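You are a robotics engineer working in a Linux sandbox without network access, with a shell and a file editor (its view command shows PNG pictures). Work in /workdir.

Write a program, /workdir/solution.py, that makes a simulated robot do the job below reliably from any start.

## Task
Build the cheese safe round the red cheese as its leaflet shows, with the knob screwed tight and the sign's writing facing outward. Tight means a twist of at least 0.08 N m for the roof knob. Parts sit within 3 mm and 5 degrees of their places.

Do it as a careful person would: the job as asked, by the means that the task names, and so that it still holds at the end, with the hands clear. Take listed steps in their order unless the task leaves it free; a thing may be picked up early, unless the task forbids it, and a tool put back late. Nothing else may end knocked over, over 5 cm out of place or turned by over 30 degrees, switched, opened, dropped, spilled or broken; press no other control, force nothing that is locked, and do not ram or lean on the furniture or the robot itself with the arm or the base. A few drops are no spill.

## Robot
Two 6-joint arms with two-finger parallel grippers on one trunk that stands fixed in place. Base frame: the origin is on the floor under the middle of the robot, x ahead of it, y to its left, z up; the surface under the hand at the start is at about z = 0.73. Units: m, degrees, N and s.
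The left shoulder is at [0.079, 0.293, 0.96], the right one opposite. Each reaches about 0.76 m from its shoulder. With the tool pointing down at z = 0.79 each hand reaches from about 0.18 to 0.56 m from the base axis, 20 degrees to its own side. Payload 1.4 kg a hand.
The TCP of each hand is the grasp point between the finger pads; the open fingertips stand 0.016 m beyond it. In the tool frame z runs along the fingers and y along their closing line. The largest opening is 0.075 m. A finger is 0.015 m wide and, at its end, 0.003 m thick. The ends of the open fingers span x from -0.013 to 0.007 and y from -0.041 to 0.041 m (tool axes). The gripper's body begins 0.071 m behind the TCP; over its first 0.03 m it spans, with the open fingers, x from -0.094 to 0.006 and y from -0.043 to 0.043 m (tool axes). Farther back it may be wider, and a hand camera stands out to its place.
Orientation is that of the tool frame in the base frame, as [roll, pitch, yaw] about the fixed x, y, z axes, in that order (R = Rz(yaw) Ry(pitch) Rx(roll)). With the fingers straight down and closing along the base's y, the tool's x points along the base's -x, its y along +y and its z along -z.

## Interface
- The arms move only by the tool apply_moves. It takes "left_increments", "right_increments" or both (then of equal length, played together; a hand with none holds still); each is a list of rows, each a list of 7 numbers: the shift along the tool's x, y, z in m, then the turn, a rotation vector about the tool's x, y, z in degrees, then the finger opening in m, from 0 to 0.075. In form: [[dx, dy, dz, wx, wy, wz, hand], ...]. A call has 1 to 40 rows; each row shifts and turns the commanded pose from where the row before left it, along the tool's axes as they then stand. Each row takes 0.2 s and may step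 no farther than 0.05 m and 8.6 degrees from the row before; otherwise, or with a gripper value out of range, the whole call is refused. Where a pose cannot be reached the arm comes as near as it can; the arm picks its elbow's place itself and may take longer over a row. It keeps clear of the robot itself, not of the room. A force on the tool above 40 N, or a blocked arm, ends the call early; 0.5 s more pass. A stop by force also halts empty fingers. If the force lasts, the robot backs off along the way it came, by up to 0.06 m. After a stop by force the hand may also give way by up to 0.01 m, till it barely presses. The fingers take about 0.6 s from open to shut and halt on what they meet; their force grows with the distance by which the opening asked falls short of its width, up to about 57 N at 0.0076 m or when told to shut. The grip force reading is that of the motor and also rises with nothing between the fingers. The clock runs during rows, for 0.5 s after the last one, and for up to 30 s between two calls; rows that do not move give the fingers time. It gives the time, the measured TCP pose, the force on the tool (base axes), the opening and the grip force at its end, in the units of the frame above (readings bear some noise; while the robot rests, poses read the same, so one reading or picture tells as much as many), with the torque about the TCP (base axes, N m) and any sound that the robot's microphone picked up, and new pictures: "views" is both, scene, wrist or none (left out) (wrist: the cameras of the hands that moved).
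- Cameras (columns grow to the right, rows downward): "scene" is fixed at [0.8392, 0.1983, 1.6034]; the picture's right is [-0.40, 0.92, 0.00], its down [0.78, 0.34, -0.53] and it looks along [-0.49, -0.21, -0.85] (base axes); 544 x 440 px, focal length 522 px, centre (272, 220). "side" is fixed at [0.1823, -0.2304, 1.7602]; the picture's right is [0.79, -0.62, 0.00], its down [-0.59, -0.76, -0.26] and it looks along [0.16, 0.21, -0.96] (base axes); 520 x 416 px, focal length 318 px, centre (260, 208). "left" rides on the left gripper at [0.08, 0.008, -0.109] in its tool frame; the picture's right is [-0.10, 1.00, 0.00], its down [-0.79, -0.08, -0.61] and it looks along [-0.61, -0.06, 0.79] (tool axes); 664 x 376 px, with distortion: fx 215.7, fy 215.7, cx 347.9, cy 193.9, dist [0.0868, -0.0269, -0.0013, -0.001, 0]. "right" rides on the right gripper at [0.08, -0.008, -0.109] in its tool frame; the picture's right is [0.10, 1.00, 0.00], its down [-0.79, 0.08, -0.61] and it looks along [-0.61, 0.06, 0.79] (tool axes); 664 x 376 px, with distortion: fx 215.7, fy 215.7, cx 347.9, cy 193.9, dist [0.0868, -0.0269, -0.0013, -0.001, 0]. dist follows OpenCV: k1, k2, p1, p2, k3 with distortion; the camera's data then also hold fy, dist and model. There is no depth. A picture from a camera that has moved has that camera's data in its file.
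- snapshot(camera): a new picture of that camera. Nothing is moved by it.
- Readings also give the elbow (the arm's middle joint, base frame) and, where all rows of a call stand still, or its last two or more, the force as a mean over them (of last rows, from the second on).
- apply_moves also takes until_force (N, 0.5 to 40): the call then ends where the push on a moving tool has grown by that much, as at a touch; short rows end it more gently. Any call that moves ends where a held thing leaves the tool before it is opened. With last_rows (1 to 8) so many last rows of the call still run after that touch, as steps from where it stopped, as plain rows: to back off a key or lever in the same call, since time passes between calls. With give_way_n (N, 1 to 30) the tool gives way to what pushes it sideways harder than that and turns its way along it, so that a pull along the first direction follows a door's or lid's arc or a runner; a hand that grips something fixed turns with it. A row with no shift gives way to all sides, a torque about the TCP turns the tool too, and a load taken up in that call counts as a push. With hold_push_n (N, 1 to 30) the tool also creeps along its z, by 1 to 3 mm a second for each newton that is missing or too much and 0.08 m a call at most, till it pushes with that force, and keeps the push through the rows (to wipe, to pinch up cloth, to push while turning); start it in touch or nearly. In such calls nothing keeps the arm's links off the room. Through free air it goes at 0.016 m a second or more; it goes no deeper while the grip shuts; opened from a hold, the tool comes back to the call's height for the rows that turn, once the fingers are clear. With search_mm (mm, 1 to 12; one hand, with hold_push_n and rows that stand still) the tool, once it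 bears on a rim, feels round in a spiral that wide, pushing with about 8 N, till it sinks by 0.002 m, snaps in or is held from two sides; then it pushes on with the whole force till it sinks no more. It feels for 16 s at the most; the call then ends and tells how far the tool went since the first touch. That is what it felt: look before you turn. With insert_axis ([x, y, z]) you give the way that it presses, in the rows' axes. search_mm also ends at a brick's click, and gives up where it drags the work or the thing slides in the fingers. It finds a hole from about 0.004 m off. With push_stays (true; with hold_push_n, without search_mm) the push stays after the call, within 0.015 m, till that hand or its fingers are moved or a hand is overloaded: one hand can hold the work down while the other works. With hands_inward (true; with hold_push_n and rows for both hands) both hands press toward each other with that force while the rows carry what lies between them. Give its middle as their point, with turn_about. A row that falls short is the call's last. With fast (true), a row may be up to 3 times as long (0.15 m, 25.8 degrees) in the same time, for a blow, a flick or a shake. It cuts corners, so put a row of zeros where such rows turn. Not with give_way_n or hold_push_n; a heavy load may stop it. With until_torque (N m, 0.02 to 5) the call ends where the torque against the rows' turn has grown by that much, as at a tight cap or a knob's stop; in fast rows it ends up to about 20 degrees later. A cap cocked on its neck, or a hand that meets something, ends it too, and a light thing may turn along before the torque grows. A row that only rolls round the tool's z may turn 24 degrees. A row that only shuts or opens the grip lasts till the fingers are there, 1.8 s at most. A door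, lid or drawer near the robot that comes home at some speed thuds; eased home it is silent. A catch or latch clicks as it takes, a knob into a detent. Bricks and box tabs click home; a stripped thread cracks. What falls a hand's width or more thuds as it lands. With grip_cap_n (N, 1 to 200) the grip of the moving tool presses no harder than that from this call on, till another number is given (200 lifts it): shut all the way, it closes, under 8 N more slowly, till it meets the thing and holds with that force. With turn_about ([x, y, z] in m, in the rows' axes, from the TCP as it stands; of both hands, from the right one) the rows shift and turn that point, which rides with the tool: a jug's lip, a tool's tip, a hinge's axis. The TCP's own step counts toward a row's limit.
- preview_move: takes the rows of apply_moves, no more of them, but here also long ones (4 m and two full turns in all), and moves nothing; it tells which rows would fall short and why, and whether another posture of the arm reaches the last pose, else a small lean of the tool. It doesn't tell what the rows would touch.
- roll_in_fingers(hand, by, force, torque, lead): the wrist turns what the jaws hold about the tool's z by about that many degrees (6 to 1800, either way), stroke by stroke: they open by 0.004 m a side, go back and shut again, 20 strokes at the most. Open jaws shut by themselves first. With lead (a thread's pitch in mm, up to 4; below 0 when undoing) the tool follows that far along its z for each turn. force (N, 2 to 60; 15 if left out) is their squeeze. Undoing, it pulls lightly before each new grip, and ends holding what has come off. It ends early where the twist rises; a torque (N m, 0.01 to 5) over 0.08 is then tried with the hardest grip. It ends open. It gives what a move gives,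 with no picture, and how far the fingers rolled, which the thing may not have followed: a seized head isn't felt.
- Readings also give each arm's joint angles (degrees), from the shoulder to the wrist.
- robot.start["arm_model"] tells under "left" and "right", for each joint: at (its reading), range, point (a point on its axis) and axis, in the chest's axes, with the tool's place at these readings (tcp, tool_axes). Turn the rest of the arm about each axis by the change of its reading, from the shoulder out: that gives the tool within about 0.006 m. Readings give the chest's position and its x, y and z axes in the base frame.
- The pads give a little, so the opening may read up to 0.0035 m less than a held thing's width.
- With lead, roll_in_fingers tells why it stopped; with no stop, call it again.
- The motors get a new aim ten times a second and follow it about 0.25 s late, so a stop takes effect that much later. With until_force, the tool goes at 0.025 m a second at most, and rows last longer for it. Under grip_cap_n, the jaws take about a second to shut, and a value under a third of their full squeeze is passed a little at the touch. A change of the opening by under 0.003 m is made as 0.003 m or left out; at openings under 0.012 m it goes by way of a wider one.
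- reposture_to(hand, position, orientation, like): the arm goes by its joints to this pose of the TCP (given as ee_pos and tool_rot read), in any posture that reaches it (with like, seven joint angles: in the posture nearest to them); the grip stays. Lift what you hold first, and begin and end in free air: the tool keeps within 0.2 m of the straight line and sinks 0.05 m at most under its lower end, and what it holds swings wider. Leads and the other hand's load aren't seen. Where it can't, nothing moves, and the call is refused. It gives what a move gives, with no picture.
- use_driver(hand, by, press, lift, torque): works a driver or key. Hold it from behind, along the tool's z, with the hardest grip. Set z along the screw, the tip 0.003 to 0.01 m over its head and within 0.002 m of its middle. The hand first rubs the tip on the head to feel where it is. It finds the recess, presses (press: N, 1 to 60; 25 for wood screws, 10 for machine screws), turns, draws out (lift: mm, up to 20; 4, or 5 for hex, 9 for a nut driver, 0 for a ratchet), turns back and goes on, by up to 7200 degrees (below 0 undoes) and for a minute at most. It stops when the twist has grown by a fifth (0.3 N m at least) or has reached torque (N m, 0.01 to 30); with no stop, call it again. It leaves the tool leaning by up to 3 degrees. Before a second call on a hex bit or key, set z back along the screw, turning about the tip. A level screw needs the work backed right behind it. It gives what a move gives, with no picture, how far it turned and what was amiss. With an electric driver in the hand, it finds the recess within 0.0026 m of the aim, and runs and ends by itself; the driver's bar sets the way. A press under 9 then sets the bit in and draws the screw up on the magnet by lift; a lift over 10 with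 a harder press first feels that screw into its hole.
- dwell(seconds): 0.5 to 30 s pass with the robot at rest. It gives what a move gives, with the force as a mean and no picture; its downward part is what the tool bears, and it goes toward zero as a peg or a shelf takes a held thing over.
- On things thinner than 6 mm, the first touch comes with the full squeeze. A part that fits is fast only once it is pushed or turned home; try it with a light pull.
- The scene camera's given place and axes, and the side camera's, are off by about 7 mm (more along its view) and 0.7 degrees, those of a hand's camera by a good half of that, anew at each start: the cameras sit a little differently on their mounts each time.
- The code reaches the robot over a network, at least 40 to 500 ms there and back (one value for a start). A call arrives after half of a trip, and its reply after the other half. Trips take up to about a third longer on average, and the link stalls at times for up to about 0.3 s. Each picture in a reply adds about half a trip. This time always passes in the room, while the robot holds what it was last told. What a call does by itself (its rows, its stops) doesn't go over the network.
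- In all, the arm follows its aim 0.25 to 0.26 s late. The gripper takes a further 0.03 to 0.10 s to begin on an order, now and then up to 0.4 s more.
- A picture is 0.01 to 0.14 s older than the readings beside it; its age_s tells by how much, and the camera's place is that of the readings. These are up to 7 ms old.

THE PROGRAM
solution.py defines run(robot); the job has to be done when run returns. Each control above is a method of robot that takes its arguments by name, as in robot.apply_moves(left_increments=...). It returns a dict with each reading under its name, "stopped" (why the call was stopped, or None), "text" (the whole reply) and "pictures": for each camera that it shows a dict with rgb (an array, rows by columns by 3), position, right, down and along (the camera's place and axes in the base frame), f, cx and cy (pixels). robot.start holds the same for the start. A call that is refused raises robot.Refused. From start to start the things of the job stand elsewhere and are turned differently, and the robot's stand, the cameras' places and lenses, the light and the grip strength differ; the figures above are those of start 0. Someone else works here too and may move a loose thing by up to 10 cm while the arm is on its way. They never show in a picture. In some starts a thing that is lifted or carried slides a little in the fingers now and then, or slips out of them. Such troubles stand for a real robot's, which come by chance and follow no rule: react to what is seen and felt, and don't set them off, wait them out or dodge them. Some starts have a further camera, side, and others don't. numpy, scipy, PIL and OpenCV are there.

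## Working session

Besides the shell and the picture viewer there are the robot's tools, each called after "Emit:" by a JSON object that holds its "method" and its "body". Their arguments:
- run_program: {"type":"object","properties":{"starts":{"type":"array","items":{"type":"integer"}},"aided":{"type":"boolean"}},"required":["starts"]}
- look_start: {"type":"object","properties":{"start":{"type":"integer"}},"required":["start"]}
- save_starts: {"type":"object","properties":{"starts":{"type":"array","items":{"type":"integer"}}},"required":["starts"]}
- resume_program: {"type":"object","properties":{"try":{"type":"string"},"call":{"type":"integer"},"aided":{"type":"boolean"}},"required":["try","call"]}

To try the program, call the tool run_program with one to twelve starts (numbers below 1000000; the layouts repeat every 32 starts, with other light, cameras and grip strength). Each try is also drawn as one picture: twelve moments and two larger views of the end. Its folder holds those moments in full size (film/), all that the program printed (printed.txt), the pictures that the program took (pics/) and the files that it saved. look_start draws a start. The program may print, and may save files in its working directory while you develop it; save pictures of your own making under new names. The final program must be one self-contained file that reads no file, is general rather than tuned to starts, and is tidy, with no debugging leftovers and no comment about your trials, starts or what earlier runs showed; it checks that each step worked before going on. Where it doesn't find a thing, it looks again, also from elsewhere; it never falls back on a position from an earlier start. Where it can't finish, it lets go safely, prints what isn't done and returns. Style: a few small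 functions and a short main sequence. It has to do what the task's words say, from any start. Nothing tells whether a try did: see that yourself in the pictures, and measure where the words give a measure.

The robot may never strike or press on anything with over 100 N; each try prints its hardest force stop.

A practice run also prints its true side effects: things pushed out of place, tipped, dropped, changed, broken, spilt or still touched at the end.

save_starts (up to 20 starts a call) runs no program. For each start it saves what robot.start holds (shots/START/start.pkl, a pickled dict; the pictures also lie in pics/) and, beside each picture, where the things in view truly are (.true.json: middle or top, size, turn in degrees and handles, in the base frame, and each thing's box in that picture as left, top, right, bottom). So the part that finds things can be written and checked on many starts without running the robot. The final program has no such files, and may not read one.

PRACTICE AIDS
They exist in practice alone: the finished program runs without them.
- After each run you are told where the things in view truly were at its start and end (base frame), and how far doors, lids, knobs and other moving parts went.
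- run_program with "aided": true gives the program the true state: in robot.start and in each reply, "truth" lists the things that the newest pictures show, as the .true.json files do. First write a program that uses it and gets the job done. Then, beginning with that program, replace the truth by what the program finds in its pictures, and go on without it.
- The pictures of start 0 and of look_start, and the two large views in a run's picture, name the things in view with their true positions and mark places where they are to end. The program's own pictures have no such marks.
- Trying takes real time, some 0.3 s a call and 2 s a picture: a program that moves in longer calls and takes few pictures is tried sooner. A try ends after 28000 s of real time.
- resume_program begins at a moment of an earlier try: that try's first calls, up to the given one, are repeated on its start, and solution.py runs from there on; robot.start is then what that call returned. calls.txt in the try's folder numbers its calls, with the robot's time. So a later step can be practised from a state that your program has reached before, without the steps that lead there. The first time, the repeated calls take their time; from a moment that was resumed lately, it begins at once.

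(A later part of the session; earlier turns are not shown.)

View /workdir/v/a.png

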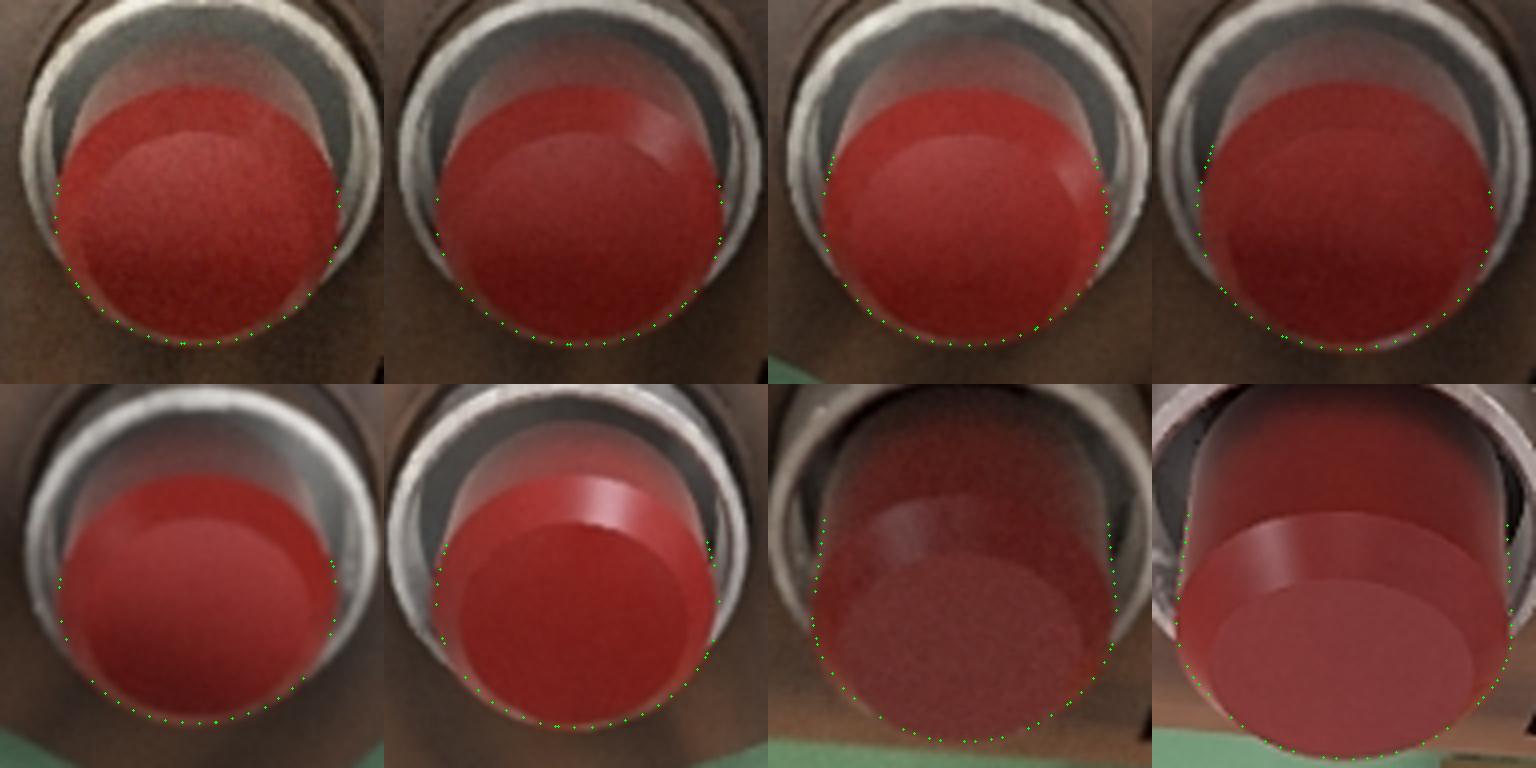

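```bash
cd /workdir && cp final_v1.py solution.py && wc -l src/*.py && cat src/a_geom.py src/b_kit.py
```

```text
  187 src/a_geom.py
   69 src/b_kit.py
  165 src/c_vision.py
  272 src/d_arm.py
  117 src/dev.py
  220 src/e_bench.py
  297 src/f_hands.py
  242 src/g_steps.py
   32 src/h_main.py
 1601 total
"""Builds the cheese safe: dish, cheese, posts, screens, roof, knob and sign, in the leaflet's order.

Lengths are in mm. The board frame has its origin on the table under the middle of the base's ring,
x away from the robot and z up. The hand cameras are located by fitting the edges of a model of the
kit to their pictures, and every fit also refines a model of that arm's errors.
"""
from contextlib import suppress
from functools import lru_cache
from itertools import accumulate, product

import cv2
import numpy as np
from numpy.linalg import inv, norm
from scipy.ndimage import gaussian_filter1d
from scipy.spatial.transform import Rotation


class Failed(Exception):
    """A step could not be done."""


class Stopped(Failed):
    """The robot ended a move early."""


class Awkward(Failed):
    """No grip takes a part from where it lies to where it is wanted."""


# ---------------------------------------------------------------- poses

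DOWN = np.array([0, 0, -1.])


def pose(turn=np.eye(3), place=(0, 0, 0)):
    T = np.eye(4)
    T[:3, :3], T[:3, 3] = turn, place
    return T


def twist(x):
    return pose(cv2.Rodrigues(np.array(x[3:], float))[0], x[:3])


def untwist(T):
    return np.r_[T[:3, 3], Rotation.from_matrix(T[:3, :3]).as_rotvec()]


def at(x=0, y=0, z=0, yaw=0):
    return twist([x, y, z, 0, 0, np.radians(yaw)])


def aim(place, heading=0, lean=0):
    """Tool pose with the fingers leaning from straight down toward the heading."""
    return at(*place, heading) @ tipped(180 - lean)


def gap(A, B):
    """Shift and turn, in the common axes, that take pose A to pose B."""
    return np.r_[B[:3, 3] - A[:3, 3], Rotation.from_matrix(B[:3, :3] @ A[:3, :3].T).as_rotvec()]


def nudged(T, step):
    return pose(twist(step)[:3, :3] @ T[:3, :3], T[:3, 3] + step[:3])


def raised(T, height):
    return at(z=height) @ T


def tipped(angle):
    return twist([0, 0, 0, 0, np.radians(angle), 0])


def tilt(T):
    return np.degrees(np.arccos(np.clip(T[2, 2], -1, 1)))


def heading_of(tool):
    return np.degrees(np.arctan2(-tool[0, 1], tool[1, 1]))


def apply(T, points):
    return np.asarray(points) @ T[:3, :3].T + T[:3, 3]


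def cross(a, b):
    return a[..., [1, 2, 0]] * b[..., [2, 0, 1]] - a[..., [2, 0, 1]] * b[..., [1, 2, 0]]


def unit(v):
    return v / np.maximum(norm(v, axis=-1, keepdims=True), 1e-12)


def slope(f, x, steps):
    """Jacobian of f at x by forward differences."""
    here = f(x)
    return np.stack([(f(x + d) - here) / d.sum() for d in np.diag(steps)], -1)


def spread(shift, turn):
    """Six standard deviations from those of the shift (mm) and the turn (degrees)."""
    return np.r_[np.ones(3) * shift, np.ones(3) * np.radians(turn)]


def flat(shift, turn):
    """As spread, for a thing that can only slide and turn on the table."""
    return spread([shift, shift, .01], [.01, .01, turn])


# ---------------------------------------------------------------- shapes

class Solid:
    """Convex solid between two polygons. edges: 'all', the 'outline', the 'top' ones or 'none' show in pictures."""

    def __init__(self, low, high, colour, edges='all'):
        low, high = np.array(low, float), np.array(high, float)
        n = len(low)
        k = np.arange(n)
        after = (k + 1) % n
        self.corners, self.colour = np.vstack([low, high]), np.array(colour, float)
        self.middle = self.corners.mean(0)
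        self.radius = norm(self.corners - self.middle, axis=1).max()
        normals = np.vstack([np.cross(high[after] - low, high - low[after]),
                             np.cross(low, low[after]).sum(0), np.cross(high, high[after]).sum(0)])
        faces = np.vstack([(low + high + low[after] + high[after]) / 4, low.mean(0), high.mean(0)])
        self.normals = unit(normals * np.sign(((faces - self.middle) * normals).sum(1))[:, None])
        self.offsets = (self.normals * faces).sum(1)
        table = np.r_[np.c_[k + n, after + n, k, 0 * k + n + 1], np.c_[k, after, k, 0 * k + n],
                      np.c_[after, after + n, k, after]]
        self.edges, self.creased = table[:{'top': n, 'none': 0}.get(edges)], edges != 'outline'
        rims = self.corners[table[::1 + n // 8, :2]]
        self.outline = np.vstack([np.linspace(a, b, int(norm(b - a) / 6) + 2) for a, b in rims])


def box(x0, x1, y0, y1, z0, z1, colour, edges='all'):
    outline = [(x0, y0), (x1, y0), (x1, y1), (x0, y1)]
    return Solid([(*p, z0) for p in outline], [(*p, z1) for p in outline], colour, edges)


def block(x, y, half_x, half_y, z0, z1, colour, edges='all'):
    return box(x - half_x, x + half_x, y - half_y, y + half_y, z0, z1, colour, edges)


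def drum(r0, r1, z0, z1, colour, x=0, y=0, edges='all'):
    n = 32 if r0 > 8 else 16
    a = np.arange(n) * 2 * np.pi / n
    ring = np.c_[np.cos(a), np.sin(a), 0 * a] * (1 + (np.pi / n) ** 2 / 3)
    return Solid(ring * r0 + [x, y, z0], ring * r1 + [x, y, z1], colour, edges)


def cast(scene, eye, rays):
    """First hits of rays on a list of (solids, pose): distance, index in the list, normal, colour."""
    count = len(rays)
    depth, which = np.full(count, np.inf), np.full(count, -1)
    normal, colour = np.zeros((count, 3)), np.tile(UNKNOWN, (count, 1))
    for index, (solids, T) in enumerate(scene):
        start, ways = apply(inv(T), eye), rays @ T[:3, :3]
        for solid in solids:
            to = solid.middle - start
            along = ways @ to
            i = np.flatnonzero((to @ to - along ** 2 < solid.radius ** 2) & (along - solid.radius < depth))
            if not len(i):
                continue
            rate = ways[i] @ solid.normals.T + 1e-12
            cut = (solid.offsets - solid.normals @ start) / rate
            entries = np.where(rate < 0, cut, -np.inf)
            entry = entries.max(1)
            hit = (entry > 30) & (entry < np.minimum(depth[i], np.where(rate > 0, cut, np.inf).min(1)))
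            i = i[hit]
            depth[i], which[i], colour[i] = entry[hit], index, solid.colour
            normal[i] = solid.normals[entries[hit].argmax(1)] @ T[:3, :3].T
    return depth, which, normal, colour * (.72 + .28 * np.clip(normal[:, 2:], -.5, 1)) ** 1.3


def clearance(ours, theirs, least=25):
    """Distance between two lists of (solids, pose), if it is under least; below 0 where they cut each other."""
    for scene, other in ((ours, theirs), (theirs, ours)):
        points = np.vstack([apply(T, solid.outline) for solids, T in other for solid in solids])
        low, high = points.min(0), points.max(0)
        for solids, T in scene:
            for solid in solids:
                middle, reach = apply(T, solid.middle), solid.radius + max(least, 0)
                if norm(middle - np.clip(middle, low, high)) < reach:
                    near = points[((points - middle) ** 2).sum(1) < reach ** 2] - T[:3, 3]
                    least = (near @ (T[:3, :3] @ solid.normals.T) - solid.offsets).max(1).min(initial=least)
    return least

# ---------------------------------------------------------------- the kit

GREEN, WALNUT, PINE, LIME = (92, 130, 92), (128, 85, 65), (200, 150, 90), (215, 210, 195)
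CHINA, WAX, SLATE, STEEL = (215, 213, 208), (150, 50, 44), (60, 60, 64), (170, 170, 170)
TABLE, HOLE, MESH, UNKNOWN = (200, 168, 120), (30, 20, 15), (120, 105, 85), (170., 155., 135.)
GROOVE = (100, 72, 38)

BOARD_TOP, BASE_TOP, POST_LENGTH, TENON, PITCH = 10, 34, 95, 15, 62
POST_TOP = BASE_TOP + POST_LENGTH
CORNERS = [(1, -1), (1, 1), (-1, -1), (-1, 1)]
POST_RACK = [(133, 180), (307, -90), (249, 0), (191, -90)]  # y and turn of each post in its rack on the board

BENCH = [box(-240, 500, -550, 700, -20, 0, TABLE, 'none'), box(-207.4, 116.8, -317.2, 341.7, 0, 10, GREEN),
         block(70.1, 220, 18, 105, 10, 27.8, PINE), block(-101, 252, 86, 65, 10, 30, PINE),
         block(-175, 117, 10, 32, 10, 22, PINE)]
BASE = [box(-101, 80, -80, 80, 10, 34, WALNUT), drum(43.5, 43.5, 34, 39, WALNUT),
        block(-89, 0, 3.2, 27, 33, 34.05, HOLE, 'top'),
        *[block(PITCH * a, PITCH * b, 7.5, 7.5, 33, 34.05, HOLE, 'top') for a, b in CORNERS]]
DISH = [drum(36.5, 38, 0, 20, CHINA), drum(33.8, 33.8, 19, 20.05, (125, 123, 120), edges='top')]
CHEESE = [drum(28, 28, 6, 35, WAX, edges='outline'), drum(23, 28, 0, 6, WAX, edges='none'),
          drum(28, 23, 35, 41, WAX, edges='top')]
POST = [box(-12, 6, -12, 6, 0, 95, PINE), box(6, 12, -12, -4.2, 0, 95, PINE), box(-12, -4.2, 6, 12, 0, 95, PINE),
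        box(4.2, 12, 4.2, 12, 0, 95, PINE), drum(4, 4, 95, 101.5, PINE, -1, -1), block(0, 0, 7, 7, -15, 0, PINE),
        box(6, 11.7, -4.2, 4.2, 0, 94, GROOVE, 'none'), box(-4.2, 4.2, 6, 11.7, 0, 94, GROOVE, 'none')]
SCREEN = [block(0, 0, 3.5, 55, 80.5, 94, LIME), block(0, 0, 3.5, 55, 0, 13.5, LIME),
          block(0, -48.2, 3.5, 6.8, 13.5, 80.5, LIME), block(0, 48.2, 3.5, 6.8, 13.5, 80.5, LIME),
          block(0, 0, .4, 42, 13, 81, MESH, 'none')]
ROOF = [block(0, 0, 80, 80, 0, 12, WALNUT), drum(2.5, 2.5, 12, 25, STEEL),
        *[drum(4.8, 4.8, 11, 12.05, HOLE, 63 * a, 63 * b, 'top') for a, b in CORNERS]]
KNOB = [drum(9, 9.5, 0, 17, PINE), drum(16, 16, 17, 26, PINE), drum(16, 12, 26, 30, PINE)]
SIGN = [block(0, 0, 2.5, 26, 0, 46, SLATE)]

# Sections of a finger in the tool frame: z, back x, front x, inner y, outer y.
FINGER = [(16, -4.2, 5.2, 0, 2.6), (9, -12.1, 5.6, 0, 4), (-9.4, -27.6, 5.1, .5, 7.3),
          (-51.9, -65.4, 6, 3.3, 23.9), (-63, -70, 7.5, 1.8, 23.7)]
PALM = [box(-94, 8, -50, 50, -101, -60, SLATE, 'none'), drum(32, 32, -230, -101, SLATE, -44, 0, 'none'),
        box(77, 100, -19, 19, -131, -108, SLATE, 'none'), box(-20, 80, -12, 12, -128, -116, SLATE, 'none')]


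@lru_cache(None)
def hand_shape(opening):
    solids = list(PALM)
    for side in (-1, 1):
        cuts = [[(x, side * (opening / 2 + y), z) for x, y in zip((x0, x1, x1, x0), (y0, y0, y1, y1))]
                for z, x0, x1, y0, y1 in FINGER]
        solids += [Solid(a, b, SLATE) for a, b in zip(cuts, cuts[1:])]
    return solids


class Part:
    """A thing on the bench. While held, pose follows the hand by grip; a landmark helps to locate the cameras.

    weight and squeeze are in N. rests are the ways in which it can lie, and wobble is how far (degrees) off them.
    source is the pose from which it was last taken, sunk how deep it stood in a holder there, slack how far
    it may sit off its seat, and tried lists the arms and tool poses that were set to take it.
    """

    def __init__(self, name, solids, place=None, weight=0, squeeze=200, rests=(at(),), wobble=2, sunk=0, slack=3.5):
        self.name, self.solids, self.pose, self.weight, self.squeeze = name, solids, place, weight, squeeze
        self.rests, self.wobble, self.sunk, self.slack = rests, wobble, sunk, slack
        self.landmark, self.source, self.grip, self.width = place is not None, place, None, None
        self.tried = []
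        self.corners = np.vstack([solid.corners for solid in solids])
        self.middle = (self.corners.min(0) + self.corners.max(0)) / 2

    def resting(self, turn, x, y, z):
        """Its pose, turned like this, with its middle over x, y and its lowest point at z."""
        return at(*[x, y] - apply(turn, self.middle)[:2], z - apply(turn, self.corners)[:, 2].min()) @ turn
```

```bash
cd /workdir && cat src/c_vision.py
```

```text
# ---------------------------------------------------------------- pictures

def tint(rgb):
    """Redness, yellowness and brightness, as logarithms."""
    red, green, blue = np.moveaxis(np.log(rgb + 12), -1, 0)
    return np.stack([red - green, green - blue, (red + green + blue) / 3], -1)


class View:
    """A hand camera's picture, with the camera's pose in the board frame."""

    def __init__(self, picture, camera):
        self.rgb, self.camera = np.asarray(picture['rgb'], np.float32), camera
        self.f, self.lens = picture['f'], picture['dist']
        self.centre = np.array([picture['cx'], picture['cy']]) - .4

    def project(self, points):
        x, y = np.moveaxis(points[..., :2] / np.maximum(points[..., 2:], .1), -1, 0)
        k1, k2, p1, p2 = self.lens[:4]
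        r = np.minimum(x * x + y * y, 3)
        gain = 1 + k1 * r + k2 * r * r + 2 * p1 * y + 2 * p2 * x
        return np.stack([x * gain + p2 * r, y * gain + p1 * r], -1) * self.f + self.centre

    def pixels(self, points):
        return self.project(apply(inv(self.camera), points))

    def rays(self, pixels):
        ways = np.concatenate([(pixels - self.centre) / self.f, np.ones_like(pixels[..., :1])], -1)
        for _ in range(8):
            ways[..., :2] += (pixels - self.project(ways)) / self.f * .9
        return unit(ways) @ self.camera[:3, :3].T

    def shows(self, pixels):
        size = np.array(self.rgb.shape[1::-1])
        return ((pixels > 3) & (pixels < size - 4)).all(-1) & (norm(pixels - self.centre, axis=-1) < 1.6 * self.f)


def sample(image, pixels):
    return cv2.remap(image, pixels.astype(np.float32), None, cv2.INTER_LINEAR, borderMode=cv2.BORDER_REPLICATE)


def edge_points(view, solids, T, spacing):
    """Points and directions, in the board frame, along the outlines and creases that face the camera."""
    eye = apply(inv(T), view.camera[:3, 3])
    ends = []
    for solid in solids:
        a, b, f, g = solid.edges.T
        front = solid.normals @ eye > solid.offsets
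        seen = (front[f] != front[g]) | (front[f] & solid.creased & ((solid.normals[f] * solid.normals[g]).sum(1) < .6))
        ends.append(np.hstack([solid.corners[a[seen]], solid.corners[b[seen]]]))
    a, b = np.hsplit(np.vstack(ends), 2)
    lengths = np.minimum(norm(b - a, axis=1) / norm((a + b) / 2 - eye, axis=1) * view.f / spacing, 60)
    marks = np.arange(.5, lengths.sum())
    i = np.searchsorted(np.cumsum(lengths), marks)
    share = (np.cumsum(lengths)[i] - marks) / lengths[i]
    return apply(T, a[i] + share[:, None] * (b - a)[i]), unit(b - a)[i] @ T[:3, :3].T


class Edges:
    """The clearly visible edge points of the tracked shapes, and the picture's edges across each of them."""

    def __init__(self, view, tracked, others, spacing):
        points, ways = map(np.vstack, zip(*[edge_points(view, *shape, spacing) for shape in tracked]))
        keep = view.shows(view.pixels(points))
        points, ways = points[keep], ways[keep]
        pixels, eye = view.pixels(points), view.camera[:3, 3]
        along, far = view.pixels(points + ways * .1) - pixels, norm(points - eye, axis=1)
        across = unit(along) @ [[0, 1], [-1, 0]]
        probes = pixels + np.array([-2.2, -.4, .4, 2.2])[:, None, None] * across
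        depth, which, normal, colour = [a.reshape(4, len(points), *a.shape[1:])
                                        for a in cast(tracked + others, eye, view.rays(probes.reshape(-1, 2)))]
        steps = norm(np.diff(tint(colour), axis=0), axis=-1)
        same = (abs(np.diff(normal, axis=0)).sum(-1) < .6) & (abs(np.diff(colour, axis=0)).sum(-1) < 25)
        same |= steps < .2 * steps[1]
        grazing = 1 / np.clip(3 * abs((normal[1:3] * unit(points - eye)).sum(-1)), .4, 1)
        own = (abs(depth[1:3] - far) < 4 * grazing) & (which[1:3] < len(tracked))
        bare = (depth.min(0) > .93 * far) & (depth[1:3] > far - 3 * grazing).all(0)
        keep = same[0] & ~same[1] & same[2] & own.any(0) & bare & (norm(along, axis=1) > .025 * view.f / far)
        self.view, self.points, self.pixels, self.across = view, points[keep], pixels[keep], across[keep]
        self.contrast = (tint(colour[3]) - tint(colour[0]))[keep]
        self.slack = ([.1, .14, .35] + .35 * abs(self.contrast) + .08 * abs(self.contrast[:, :1])) \
            * np.where((which >= 0).all(0)[keep, None], 1, [3, 3, 2.5])

    def shifts(self, move):
        return ((self.view.pixels(apply(move, self.points)) - self.pixels) * self.across).sum(1)

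    def scan(self, reach):
        """Where brightness or colour steps lie within reach (pixels), and how like the expected step each one is."""
        offsets = np.arange(-reach - 3, reach + 3.1, .5)
        line = self.pixels[:, None] + offsets[:, None] * self.across[:, None]
        along = (self.across @ [[0, 1], [-1, 0]])[:, None]
        rgb = gaussian_filter1d(sum(sample(self.view.rgb, line + k * along) for k in (-1, 0, 1)) / 3, 1.2, axis=1)
        contrast = tint(rgb[:, 9:-1]) - tint(rgb[:, 1:-9])
        like = np.exp(-.5 * (((contrast - self.contrast[:, None]) / self.slack[:, None]) ** 2).sum(-1))
        steep = norm(rgb[:, 5:-3] - rgb[:, 3:-5], axis=-1)
        before, here, after = steep[:, :-2], steep[:, 1:-1], steep[:, 2:]
        peak = np.clip(.25 * (before - after) / np.minimum(before - 2 * here + after, -1e-6), -.5, .5)
        score = (here >= before) * (here > after) * like * here ** 2 / (here ** 2 + 36) * self.view.shows(line[:, 5:-5])
        return offsets[5:-5] + .12 * np.sign(contrast[..., 2]) + peak, score


def nearest_edges(found, score, expected, width):
    """For each point, how far the likeliest edge lies from where it is expected, and its weight."""
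    weights = score * np.exp(-.5 * ((found - expected[:, None]) / width) ** 2)
    best = np.arange(len(weights)), weights.argmax(1)
    return found[best] - expected, weights[best]


def likeliest_step(J, score, reach):
    """The step, in standard deviations, at which most points meet a likely edge."""
    def merit(steps, stage):
        width = max(reach / 5 * .7 ** stage, .8)
        soft = np.minimum(gaussian_filter1d(score, 2 * width, axis=1, mode='constant') * 5 * width, 1)
        columns = np.clip(np.rint((steps @ J.T + reach + .5) * 2).astype(int), 0, soft.shape[1] - 1)
        return soft[np.arange(len(J)), columns].mean(1) - .003 * (steps ** 2).sum(1)
    return best_of(merit, J.shape[1], 5, 1200)


def best_of(score, size, stages, count):
    """Maximises score(steps, stage) by drawing ever closer round the best steps."""
    draw = np.random.default_rng(0)
    best, middle, shape = np.zeros(size), np.zeros(size), np.eye(size)
    for stage in range(stages):
        steps = np.vstack([best, middle + draw.standard_normal((count, size)) @ shape.T])
        top = steps[np.argsort(-score(steps, stage))[:40]]
        best, middle = top[0], (top[0] + top.mean(0)) / 2
        shape = np.linalg.cholesky(np.atleast_2d(np.cov(top.T)) * 1.4 + 1e-6 * np.eye(size))
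    return best


class Fit:
    """Moves the tracked shapes, by a twist in the given frame, till their edges lie on those in the pictures.

    doubt is the twist's covariance, or its six standard deviations. Gives the twist, the move in the
    board frame, the information that the pictures hold on the twist, the count of edge points, their mean
    match (0 to 1) and its sum, the support.
    """

    def __init__(self, views, tracked, others, frame, doubt, spacing=4):
        root = np.diag(doubt) if np.ndim(doubt) == 1 else np.linalg.cholesky(doubt)
        back = inv(frame)
        x, self.match, self.count, self.information = np.zeros(6), 0, 0, np.zeros((6, 6))

        def move(x):
            return frame @ twist(root @ x) @ back
        for stage, widths in enumerate(((3, 2.5, 2), (2, 1.5, 1.2, 1), (1, 1, 1))):
            shapes, undo = [(solids, move(x) @ T) for solids, T in tracked], inv(move(x))
            edges = [e for e in (Edges(view, shapes, others, spacing) for view in views) if len(e.points) >= 10]
            if not edges:
                self.match = 0
                break
            J = slope(lambda y: np.concatenate([e.shifts(move(y) @ undo) for e in edges]), x, [1e-3] * 6)
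            reach = int(np.clip(2.5 * np.percentile(norm(J, axis=1), 80), 4, (30, 6, 4)[stage]))
            found, score = map(np.vstack, zip(*[e.scan(reach) for e in edges]))
            step = likeliest_step(J, score, reach) if stage == 0 and reach > 4 else np.zeros(6)
            for width in widths:
                miss, weights = nearest_edges(found, score, J @ step, width)
                self.match, self.count = np.minimum(weights / .4, 1).mean(), len(weights)
                weights = 2 * weights / (1 + (2 * miss / width) ** 2)
                H = J.T @ (weights[:, None] * J)
                step = step + np.linalg.solve(H + np.eye(6), J.T @ (weights * miss) - x - step)
            x = x + step
            self.information = inv(root).T @ H @ inv(root)
        self.twist, self.move, self.support = root @ x, move(x), self.match * self.count
```

```bash
cd /workdir && cat src/d_arm.py src/e_bench.py
```

```text
# ---------------------------------------------------------------- arms

class Arm:
    """One arm with a running estimate of its errors: where the board lies from its foot (6), the offsets
    of its joints (6), their play (6), their sag under gravity (6) and the camera's seat on the hand (6)."""

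    BOARD, OFFSET, PLAY, SAG, SEAT = [slice(k, k + 6) for k in range(0, 30, 6)]
    STIFFNESS = np.array([80, 80, 80, 10, 10, 10]) * 1000
    BORNE = np.triu(np.tile([0, 12.7, 9.8, 4.4, 3.9, 7.4], (6, 1)))
    PLAY_SIZE = np.radians([.12, .08, .08, .12, .12, .2])
    BALLS, RADII = np.array([[90, 0, -121], [-40, 0, -180], [-32, 0, -48]]), np.array([32, 48, 76])
    TRUNK = np.array([[143, 822, 26], [128, 900, 100]])  # front, middle height and half height of its beam and chest

    def __init__(self, robot, side):
        self.robot, self.side, self.held = robot, side, None
        self.sign = 1 if side == 'left' else -1
        model, used = robot.start['arm_model'][side], [0, 1, 3, 4, 5, 6]
        chest = np.array(robot.start['chest position']) * 1000
        self.zero, self.limits = np.radians(model['at'])[used], np.radians(model['range'])[used]
        self.limits[2, 0] = np.radians(23)
        self.axes, self.pivots = unit(np.array(model['axis'])[used]), np.array(model['point'])[used] * 1000 + chest
        spins = np.cross(np.eye(3), self.axes[:, None])
        self.screws = np.pad(np.concatenate([spins, -spins @ self.pivots[..., None]], 2), ((0, 0), (0, 1), (0, 0)))
        self.home = pose(Rotation.from_matrix(np.transpose(model['tool_axes'])).as_matrix(),
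                         np.array(model['tcp']) * 1000 + chest)
        along = unit(np.array([-.6091, -.0597 * self.sign, .7909]))
        down = unit(np.cross(along, [-.0985 * self.sign, .995, 0]))
        self.mount = pose(np.c_[np.cross(down, along), down, along], [80.1, 8 * self.sign, -109.2])
        self.board = self.site = at(500, -30, 730)
        self.errors = np.zeros(30)
        self.errors[self.SAG] = np.radians([0, .06, .1, .4, .2, 0])
        offsets, sags = np.radians([[1, 1.5, 1.5, 2.5, 2, 3.5], [.001, .03, .05, .2, .15, .001]])
        self.doubt = np.diag(np.r_[spread([60, 80, 6], [1, 1, 5]), offsets, self.PLAY_SIZE, sags,
                                   spread([2.5, 2.5, 5], .25)] ** 2)
        self.q = self.zero
        self.take(robot.start)
        self.command, self.in_step, self.opening = self.reading, True, 75

    def take(self, reply):
        """Takes in a reply's readings; the play is forgotten as the joints move."""
        self.reply, side = reply, self.side
        self.reading = pose(Rotation.from_euler('xyz', reply[side + '_tool_rot'], degrees=True).as_matrix(),
                            np.array(reply[side + '_ee_pos']) * 1000)
        self.width = reply[side + '_grip_width'] * 1000
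        q = self.settle(self.chain, self.reading, np.radians(reply[side + '_joint angles'])[[0, 1, 3, 4, 5, 6]])
        kept = np.ones(30)
        kept[self.PLAY] = .9 * np.exp(-abs(q - self.q) / .2)
        self.errors, self.doubt, self.q = self.errors * kept, self.doubt * np.outer(kept, kept), q
        self.doubt[self.PLAY, self.PLAY] += np.diag((1 - kept[self.PLAY] ** 2) * self.PLAY_SIZE ** 2)
        if self.held:
            self.held.pose = self.tool() @ self.held.grip

    def chain(self, q):
        """The tool's pose at these joint angles, its Jacobian and the joints' places."""
        angles = (q - self.zero)[:, None, None]
        turns = np.eye(4) + np.sin(angles) * self.screws + (1 - np.cos(angles)) * self.screws @ self.screws
        links = np.array(list(accumulate(turns, np.matmul)))
        axes, pivots = (links[:, :3, :3] @ np.stack([self.axes, self.pivots], -1)).transpose(2, 0, 1)
        T, pivots = links[-1] @ self.home, pivots + links[:, :3, 3]
        return T, np.hstack([cross(axes, T[:3, 3] - pivots), axes]).T, pivots

    def true_chain(self, q, errors=None):
        """As chain, with the errors put in and in the board frame."""
        e = self.errors if errors is None else errors
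        T, J, p = self.chain(q)
        middles = np.array([p[0], (p[1] + p[2]) / 2, (p[2] + p[3]) / 2, p[3], p[4], p[5] + 40 * T[:3, 2]])
        levers = (self.BORNE[..., None] * (middles - p[:, None])).sum(1)
        torque = (cross(levers, DOWN / 1000) * J[3:].T).sum(1)
        T, J, p = self.chain(q + e[self.OFFSET] + e[self.PLAY] + e[self.SAG] * torque)
        back = inv(self.board @ twist(e[self.BOARD]))
        return back @ T, (back[:3, :3] @ J.reshape(2, 3, 6)).reshape(6, 6), apply(back, p)

    def settle(self, chain, goal, q):
        """Joint angles near q at which chain gives the goal."""
        scale = spread(1, 300 * 57.3)
        for _ in range(30):
            T, J, _ = chain(q)
            miss, J = gap(T, goal) * scale, J * scale[:, None]
            if abs(miss).max() < .01:
                return q
            step = np.linalg.solve(J.T @ J + 4 * np.eye(6), J.T @ miss)
            q = q + step * min(1, .4 / abs(step).max())
        raise Failed('the %s arm cannot reach' % self.side)

    def margin(self, q):
        """The least of the joints' margins (degrees) and of the room (mm) between the hand and the trunk."""
        (x, _, z), (front, middle, half) = apply(self.chain(q)[0], self.BALLS).T, self.TRUNK.T[..., None]
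        room = np.hypot(np.maximum(x - front, 0), np.maximum(abs(z - middle) - half, 0)) - self.RADII
        return min(np.degrees(np.minimum(q - self.limits[:, 0], self.limits[:, 1] - q).min()), room.min())

    def joints_for(self, goal, margin=0):
        """Joint angles that truly put the tool at the goal, with this margin to spare."""
        to = (self.board @ goal)[:2, 3] - self.pivots[0, :2]
        bearing = -self.sign * np.arctan2(to[1], to[0])
        q = self.settle(self.true_chain, goal, np.r_[bearing, np.radians([35, 80, 45, 90, 0])])
        if self.margin(q) <= margin:
            raise Failed('the %s arm is at its limits' % self.side)
        return q

    def ease(self, goal):
        """The margin at the goal, both as the joints read and as they truly stand; below 0 if out of reach."""
        try:
            read = self.joints_for(goal)
            return min(self.margin(read), self.margin(self.settle(self.chain, self.site @ goal, read)))
        except Failed:
            return -1

    def within_reach(self, goal, margin=2):
        """The goal, leaned, turned and drawn toward the shoulder as far as needed to reach it, or None."""
        out = unit((goal[:3, 3] - self.shoulder()) * [1, 1, 0])
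        way = gap(goal, aim(goal[:3, 3] - 90 * out, np.degrees(np.arctan2(out[1], out[0])), 60))
        eased = (nudged(goal, way * k / 16) for k in range(17))
        return next((T for T in eased if self.ease(T) > margin), None)

    def board_place(self):
        """Where the board lies in the robot's frame, as this arm tells it."""
        probe = aim((490, 200 * self.sign, 780), -25 * self.sign)
        q = self.settle(self.chain, probe, np.radians([25, 35, 80, 45, 90, 0]))
        return self.chain(q)[0][:3, 3] - self.true_chain(q)[0][:3, 3]

    def shoulder(self):
        return self.true_chain(self.q)[2][1]

    def tool(self):
        return self.true_chain(self.q)[0]

    def camera(self, errors=None):
        e = self.errors if errors is None else errors
        return self.true_chain(self.q, e)[0] @ self.mount @ twist(e[self.SEAT])

    def aimed(self):
        """Where the command would truly put the tool."""
        q = self.settle(self.chain, self.command, self.q)
        return self.true_chain(q - self.bend(q))[0]

    def bend(self, q, force=(0, 0, 0), point=(0, 0, 0)):
        """How far the soft joints must be commanded beyond q to bear the load and to push so at that point."""
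        T, J, _ = self.true_chain(q)
        wrench = np.r_[force, np.cross(point - T[:3, 3], force)]
        if self.held:
            lifting = [0, 0, self.held.weight]
            wrench = wrench + np.r_[lifting, np.cross(T[:3, :3] @ self.held.grip[:3, 3], lifting)]
        return J.T @ wrench / self.STIFFNESS

    def shape(self):
        return hand_shape(round(self.width, 1)), self.tool()

    def expect(self, place):
        """How a twist of place(errors) depends on the errors, and that twist's covariance."""
        back = inv(place(self.errors))
        J = slope(lambda e: untwist(back @ place(e)), self.errors, [1e-5] * 30)
        return J, J @ self.doubt @ J.T

    def learn(self, place, seen, information):
        """Kalman step: place(errors) was seen to be this pose."""
        errors, noise = self.errors, inv(information + np.diag(spread(300, 90) ** -2)) + np.diag(spread(.1, .03) ** 2)
        for _ in range(3):
            J = slope(lambda e: untwist(inv(seen) @ place(e)), errors, [1e-5] * 30)
            gain = self.doubt @ J.T @ inv(J @ self.doubt @ J.T + noise)
            errors = self.errors + gain @ (J @ (errors - self.errors) - untwist(inv(seen) @ place(errors)))
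        doubt = self.doubt - gain @ J @ self.doubt
        self.errors, self.doubt = errors, (doubt + doubt.T) / 2
        if self.held:
            self.held.pose = self.tool() @ self.held.grip

    def picture(self):
        self.play([self.command], views='wrist')
        return View(self.reply['pictures'][self.side], self.camera())

    def seat_camera(self, view):
        """Finds from the fingers' outline how the camera sits on the hand."""
        def seat(errors):
            return self.mount @ twist(errors[self.SEAT])
        view.camera = self.camera()
        fit = Fit([view], [self.shape()], [], view.camera, self.expect(seat)[1] + np.diag(spread(.5, .05) ** 2), 3)
        if fit.match > .35:
            self.learn(seat, seat(self.errors) @ inv(twist(fit.twist)), fit.information / 4)
        view.camera = self.camera()

    def play(self, commands, **options):
        """Runs through commanded poses, 0.2 s each."""
        commands = [T for start, end in zip([self.command] + commands, commands) for T in line(start, end, 45, 8.3)]
        for first in range(0, len(commands), 40):
            rows, command = [], self.command
            for T in commands[first:first + 40]:
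                step = untwist(inv(command) @ T)
                shift, turn = step[:3].round(1), np.degrees(step[3:]).round(2)
                rows.append([*(shift / 1000).tolist(), *turn.tolist(), float(self.opening) / 1000])
                command = command @ twist(np.r_[shift, np.radians(turn)])
            try:
                reply = self.robot.apply_moves(**{self.side + '_increments': rows}, **options)
            except self.robot.Refused as refusal:
                raise Failed(refusal) from refusal
            self.command = command
            self.take(reply)
            stop = self.reply['stopped'] or 'out of reach' in self.reply['text'] and 'the %s arm fell short' % self.side
            if stop:
                self.command, self.in_step = self.reading, False
            if self.held and self.width < self.held.width / 2:
                raise Failed('the %s slipped from the fingers' % self.held.name)
            if stop:
                raise Stopped(stop)

    def ways(self, start, goal):
        """Lists of poses from start to goal: direct, then ever higher, then with the fingers drawn back first."""
        def climb(T, back, height):
            T = T @ at(z=-back)
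            rises = np.arange(height - T[2, 3], 10, -30)[::-1]
            return [T] * (back > 0) + [self.within_reach(raised(T, rise)) for rise in rises]
        yield [goal]
        for back, height in product((0, 14), range(100, 310, 30)):
            up, down = climb(start, back, height), climb(goal, back, height)
            if up or down:
                way = up + up[-1:] + down[-1:] + down[::-1]
                yield [T for T in way if T is not None and self.ease(T) > 0] + [goal]

    def route(self, goals, pace):
        """Commanded poses from goal to goal, evenly in the joints, about pace mm apart."""
        commands, q = [], self.settle(self.chain, self.command, self.q)
        for goal in goals:
            end = self.joints_for(goal)
            end = end + self.bend(end)
            way = gap(self.chain(q)[0], self.chain(end)[0])
            turn = np.degrees(max(norm(way[3:]), abs(end - q).max()))
            count = int(max(norm(way[:3]) / pace, turn / min(6, pace / 2))) + 1
            commands += [self.chain(q + (end - q) * k / count)[0] for k in range(1, count + 1)]
            q = end
        return commands

    def move(self, *goals, pace=25, **options):
        self.play(self.route(goals, pace), **options)

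    def slide(self, goal, pace=8, **options):
        """Moves in a straight line."""
        start = self.aimed()
        way = gap(start, goal)
        count = int(norm(way[:3]) / 15) + 1
        self.move(*[nudged(start, way * k / count) for k in range(1, count + 1)], pace=pace, **options)

    def fingers(self, opening, **options):
        self.opening = opening
        self.play([self.command] * 3, **options)

    def shake_out(self, command):
        """Commands that swing ever less round this one, which frees the joints from their friction."""
        q = self.settle(self.chain, command, self.q)
        return [self.chain(q + np.radians([.6, .9, .6, -.7, .8, .8]) * (-.8) ** k)[0] for k in range(8)] + [command]

    def steady(self):
        """Comes to rest at the command, in free air; after a stop this tells where the robot's command lies."""
        self.play(self.shake_out(self.command))
        expected = self.chain(self.q + self.bend(self.q))[0]
        if not self.in_step or norm(gap(self.command, expected)[:3]) > 3:
            self.command, self.in_step = expected, True

    def correct(self, goal):
        """Takes out, in free air, what is left between the tool and the goal."""
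        aim_at = nudged(self.aimed(), gap(self.tool(), goal))
        self.play(self.shake_out(self.route([aim_at], 25)[-1]))

    def pressing(self, goal, force=(0, 0, 0), point=(0, 0, 0)):
        """The command under which the tool stays at the goal while it pushes with this force at that point."""
        q = self.joints_for(goal, -2)
        return self.chain(np.clip(q + self.bend(q, force, point), *(self.limits + np.radians([1, -1])).T))[0]


def line(start, end, pace, turn=None):
    """Poses from start (left out) to end, at most pace mm and turn degrees apart."""
    way = gap(start, end)
    count = int(max(norm(way[:3]) / pace, np.degrees(norm(way[3:])) / (turn or pace / 2.5))) + 1
    return [nudged(start, way * k / count) for k in range(1, count + 1)]

# ---------------------------------------------------------------- looking

class Bench:
    """The arms, and what is known of the things on the table."""

    def __init__(self, robot):
        self.left, self.right = self.arms = Arm(robot, 'left'), Arm(robot, 'right')
        self.board, self.base = Part('board', BENCH, at()), Part('base', BASE, at())
        self.posts = [Part('post', POST, at(70, y, 28, yaw), .3, sunk=15) for y, yaw in POST_RACK]
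        self.screens = [Part('screen', SCREEN, at(-32 - 46 * k, 252, 13), .2, sunk=17) for k in range(4)]
        self.roof = Part('roof', ROOF, at(30, -218, 21.4), 1.8)
        self.sign = Part('sign', SIGN, at(-175, 117, 12), .3, sunk=10)
        self.dish = Part('dish', DISH, weight=.6, wobble=3, slack=2.4)
        self.cheese = Part('cheese', CHEESE, weight=1, squeeze=4.5, wobble=8)
        self.knob = Part('knob', KNOB, weight=.1, squeeze=20, rests=[at(), tipped(69)])
        self.parts = [self.board, self.base, self.dish, self.cheese, *self.posts, *self.screens,
                      self.roof, self.knob, self.sign]
        self.safe = [self.base]

    def other(self, arm):
        return self.right if arm is self.left else self.left

    def nearest(self, part):
        """The arms, that with the nearer shoulder first."""
        return sorted(self.arms, key=lambda arm: norm(arm.shoulder() - part.pose[:3, 3]))

    def shapes(self, test=lambda part: True):
        return [(part.solids, part.pose) for part in self.parts if part.pose is not None and test(part)]

    def hands(self):
        return [arm.shape() for arm in self.arms]

    def all_but(self, *parts):
        return self.hands() + self.shapes(lambda p: p not in parts)

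    def look(self, arm, view=None):
        """Takes a picture and finds the camera's true pose in it from the landmarks."""
        view = view or arm.picture()
        marks, others = self.shapes(lambda p: p.landmark), self.shapes(lambda p: not p.landmark) + self.hands()
        doubt = arm.expect(arm.camera)[1] + np.diag(spread(.7, .2) ** 2)
        fit = Fit([view], marks, others, view.camera, doubt * 2)
        if fit.match < .68:
            wider = Fit([view], marks, others, view.camera, doubt * 12)
            if wider.match > max(fit.match + .08, .55) and wider.count > .8 * fit.count:
                fit, arm.doubt = wider, arm.doubt * 2
        view.located = fit.match > .3 and fit.count > 60
        if view.located:
            arm.learn(arm.camera, view.camera @ inv(twist(fit.twist)), fit.information)
            self.left.site = self.right.site = at(*(self.left.board_place() + self.right.board_place()) / 2)
        view.camera = arm.camera()
        return view

    def find_board(self, arm):
        """Roughly, by its green; then by its edges. Tells whether it was found."""
        view = arm.picture()
        arm.seat_camera(view)
        colour = tint(cv2.blur(view.rgb, (3, 3)))
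        green = np.where((colour[..., 0] < -.06) & (colour[..., 1] > .08), 1, -1).astype(np.float32)
        grid = np.mgrid[:len(green):4, :green.shape[1]:4][::-1].transpose(1, 2, 0).astype(float)
        hidden = cast(self.hands(), view.camera[:3, 3], view.rays(grid.reshape(-1, 2)))[1].reshape(grid.shape[:2]) >= 0
        green *= cv2.resize((~hidden & view.shows(grid)).astype(np.float32), green.shape[::-1])
        spots = np.mgrid[-255:165:12, -380:400:12, 10:11].reshape(3, -1).T
        seen = cast(self.shapes(), view.camera[:3, 3], unit(spots - view.camera[:3, 3]))[3]
        expected = np.where(seen[:, 1] > seen[:, 0], 1, -.6)
        local, root = apply(inv(view.camera), spots), np.linalg.cholesky(arm.expect(arm.camera)[1])

        def score(steps, stage):
            twists = steps @ root.T
            points = (local - twists[:, None, :3]) @ Rotation.from_rotvec(twists[:, 3:]).as_matrix()
            soft = cv2.GaussianBlur(green, (0, 0), 1 + 10 * .7 ** stage)
            values = cv2.remap(soft, view.project(points).astype(np.float32), None, cv2.INTER_LINEAR)
            return (values * expected).mean(1) - .001 * (steps ** 2).sum(1)
        view.camera = view.camera @ twist(root @ best_of(score, 6, 12, 500))
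        hand = arm.shape()[0], view.camera @ inv(arm.camera()) @ arm.tool()
        fit = Fit([view], self.shapes(), [hand], at(-50, 0, BOARD_TOP), spread(5, 1.5))
        if fit.match > .42 and fit.count > 200:
            arm.learn(arm.camera, inv(fit.move) @ view.camera, np.diag(spread(1.5, .3) ** -2))
            view.camera = arm.camera()
            return self.look(arm, view).located
        return False

    def patches(self, view, part):
        """The likeliest places on the table where the picture shows the part's colour, each with its strength."""
        height = BOARD_TOP + .6 * np.ptp(part.corners, axis=0).min()
        spots = np.mgrid[-260:140:3, -480:480:3, 0:1][..., 0].transpose(1, 2, 0) + [0, 0, height]
        pixels, eye, own = view.pixels(spots), view.camera[:3, 3], tint(part.solids[0].colour)
        hits = cast(self.all_but(part), eye, unit(spots.reshape(-1, 3) - eye))
        _, which, _, known = [a.reshape(*spots.shape[:2], -1) for a in hits]
        seen, colour = view.shows(pixels) & ~np.isin(which[..., 0], (0, 1)), tint(sample(view.rgb, pixels))
        board = colour[seen & (known == GREEN).all(-1)]
        if len(board) < 100:
            return
        miss = (colour - np.median(board, 0) - .85 * (own - tint(np.array(GREEN)))) / [.05 + .2 * own[0], .06, .4]
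        like = np.exp(-.5 * (miss ** 2).sum(-1)) * seen * (norm((tint(known) - own)[..., :2], axis=-1) > .1)
        size = max(solid.radius for solid in part.solids) / 6
        blobs = cv2.GaussianBlur(like, (0, 0), size) - cv2.GaussianBlur(like, (0, 0), 3 * size)
        for _ in range(3):
            k = np.unravel_index(blobs.argmax(), blobs.shape)
            if blobs[k] > .15:
                yield spots[k], blobs[k]
            blobs[norm(spots - spots[k], axis=-1) < 12 * size] = 0

    def supports(self, part, x, y):
        """The heights of what lies under this place or just beside it, the hollow dish apart."""
        scene = self.shapes(lambda p: p not in (part, self.dish))
        drops = [cast(scene, np.array([x + d, y + d, 500]), DOWN[None])[0][0] for d in (-12, 12)]
        return {round(500 - min(drop, 500)) for drop in drops}

    def guesses(self, view, part):
        """Poses in which the part may lie where the picture shows its colour, each with a bonus."""
        turns = [at(yaw=yaw) @ rest for rest in part.rests for yaw in range(0, 360 if tilt(rest) else 1, 30)]
        for spot, strength in self.patches(view, part):
            for z in self.supports(part, *spot[:2]):
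                for turn in turns:
                    yield part.resting(turn, *spot[:2], z), strength - .04 * (tilt(turn) > 0)

    def search(self, view, part, hints):
        """Searches the picture for a part, at these poses and wherever its colour shows. Tells whether it was found."""
        best, most, others = None, .8, self.all_but(part)
        doubt = spread([7, 7, .4 * part.wobble], [part.wobble, part.wobble, 12])
        guesses = list(self.guesses(view, part))
        hinted = [(T, max([.3] + [bonus + .03 for guess, bonus in guesses if norm(gap(guess, T)[:2]) < 30]))
                  for T in hints]
        for guess, bonus in hinted + guesses:
            fit = Fit([view], [(part.solids, guess)], others, at(*apply(guess, part.middle)), doubt, 2)
            merit = fit.support / (fit.count + 12) + bonus
            if merit > most:
                best, most = fit.move @ guess, merit
        part.pose = best
        log('search', part.name, 'merit %.2f' % most, best is not None and (best[:3, 3], tilt(best), off(part)))
        return best is not None

    def refit(self, views, parts, doubt, least=.3, shifts=((0, 0),), points=0):
        """Fits parts that move as one to pictures, from each of these shifts on. Gives the best fit, or None."""
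        frame = at(*apply(parts[0].pose, parts[0].middle))
        fits = [(Fit(views, [(p.solids, T @ p.pose) for p in parts], self.all_but(*parts), T @ frame, doubt, 2.5), T)
                for T in (at(*shift) for shift in shifts)]
        fit, T = max(fits, key=lambda pair: pair[0].support)
        if fit.match < least or fit.count < points:
            return None
        for part in parts:
            part.pose = fit.move @ T @ part.pose
        return fit

    def sees(self, view, part):
        """Tells whether the part is still about where it was, and notes where exactly."""
        loose = spread([1.5, 1.5, .5] + np.array([.3, .3, .35]) * part.wobble, [part.wobble, part.wobble, 5])
        doubt = spread([1, 1, .3], .5) if part.landmark else loose
        return self.refit([view], [part], doubt, .45) is not None

    def follow(self, views, arm):
        """Fits what the arm holds to pictures, also where it has slid down or turned in the fingers."""
        part, tool = arm.held, arm.tool()
        upright, sinking, turning = at(*tool[:3, 3]), spread([.8, .8, 2.5], .6), spread([3, .7, 3], [.7, 5, 1])
        guesses = [(drop, upright, sinking) for drop in (0, 5, 11, 18)] + [(drop, tool, turning) for drop in (0, 8)]
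        best, found = None, None
        for drop, frame, doubt in guesses:
            guess = raised(part.pose, -drop)
            fit = Fit(views, [(part.solids, guess)], self.all_but(part), frame, doubt, 2.5)
            if best is None or (fit.match > max(best.match + .02, .55) and fit.support > 1.05 * best.support):
                best, found = fit, fit.move @ guess
        if best.match > .4 and best.count > 30:
            part.pose, part.grip = found, inv(tool) @ found
        return best.match

    def watch(self, arm):
        """Brings the safe's pose up to date. Gives both hands' pictures, this one's first, and whether it shows."""
        own = self.look(arm)
        seen = self.refit([own], self.safe, flat(.8, .4))
        side = self.look(self.other(arm))
        safe = self.shapes(lambda p: p in self.safe)
        fit = Fit([side], safe, self.all_but(*self.safe), self.base.pose, spread(1, .3), 2.5)
        side.camera = inv(fit.move) @ side.camera
        return [own, side] if fit.match > .3 else [own], max(fit.match, seen.match if seen else 0) > .38

    def room(self, arm, tool, opening=None, but=()):
        """How clear the hand, with what it holds, would be of the things on the table."""
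        ours = [(hand_shape(round(arm.width if opening is None else opening)), tool)]
        if arm.held:
            ours.append((arm.held.solids, tool @ arm.held.grip))
        return clearance(ours, self.shapes(lambda p: p is not arm.held and p not in but))

    def rooms(self, arm, q):
        """The tool's place over the table, and its room from the things, the other hand and the arm's limits."""
        tool, opening = arm.true_chain(q)[0], round(arm.width if arm.held else arm.opening)
        apart = clearance([(hand_shape(opening), tool)], [self.other(arm).shape()], 65) - 40
        return tool[:2, 3], np.array([self.room(arm, tool, opening), apart, 25 if arm.margin(q) > -1 else -25])

    def spare(self, arm, commands, ends, floor):
        """The least room along the commands beyond what is needed, which grows with the distance from the ends."""
        q, least = arm.q, 0
        for A, B in zip([arm.command] + commands, commands):
            for command in line(A, B, 12):
                q = arm.settle(arm.chain, command, q)
                place, room = self.rooms(arm, q)
                needed = np.min([there - 2.5 + .3 * norm(place - end) for end, there in ends], 0).clip(max=[18, 0, 0])
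                least = min(least, (room - needed).min(), 0 if (room > needed.clip(max=4)).all() else floor)
                if least <= floor:
                    return least
        return least

    def travel(self, arm, goal):
        """Goes to the goal by the first way that is well clear of the things, the other hand and the trunk."""
        if goal is None:
            raise Failed('the %s arm cannot reach' % arm.side)
        end = arm.joints_for(goal)
        ends = [self.rooms(arm, q) for q in (arm.settle(arm.chain, arm.command, arm.q), end + arm.bend(end))]
        best, most = None, -14
        for way in arm.ways(arm.aimed(), goal):
            commands = arm.route(way, 32)
            spare = self.spare(arm, commands, ends, most)
            if spare > most:
                best, most = commands, spare
            if most >= 0:
                break
        log('travel', arm.side, 'spare %.1f' % most, best and len(best))
        if best is None:
            raise Failed('no clear way for the %s arm' % arm.side)
        arm.play(best)
```

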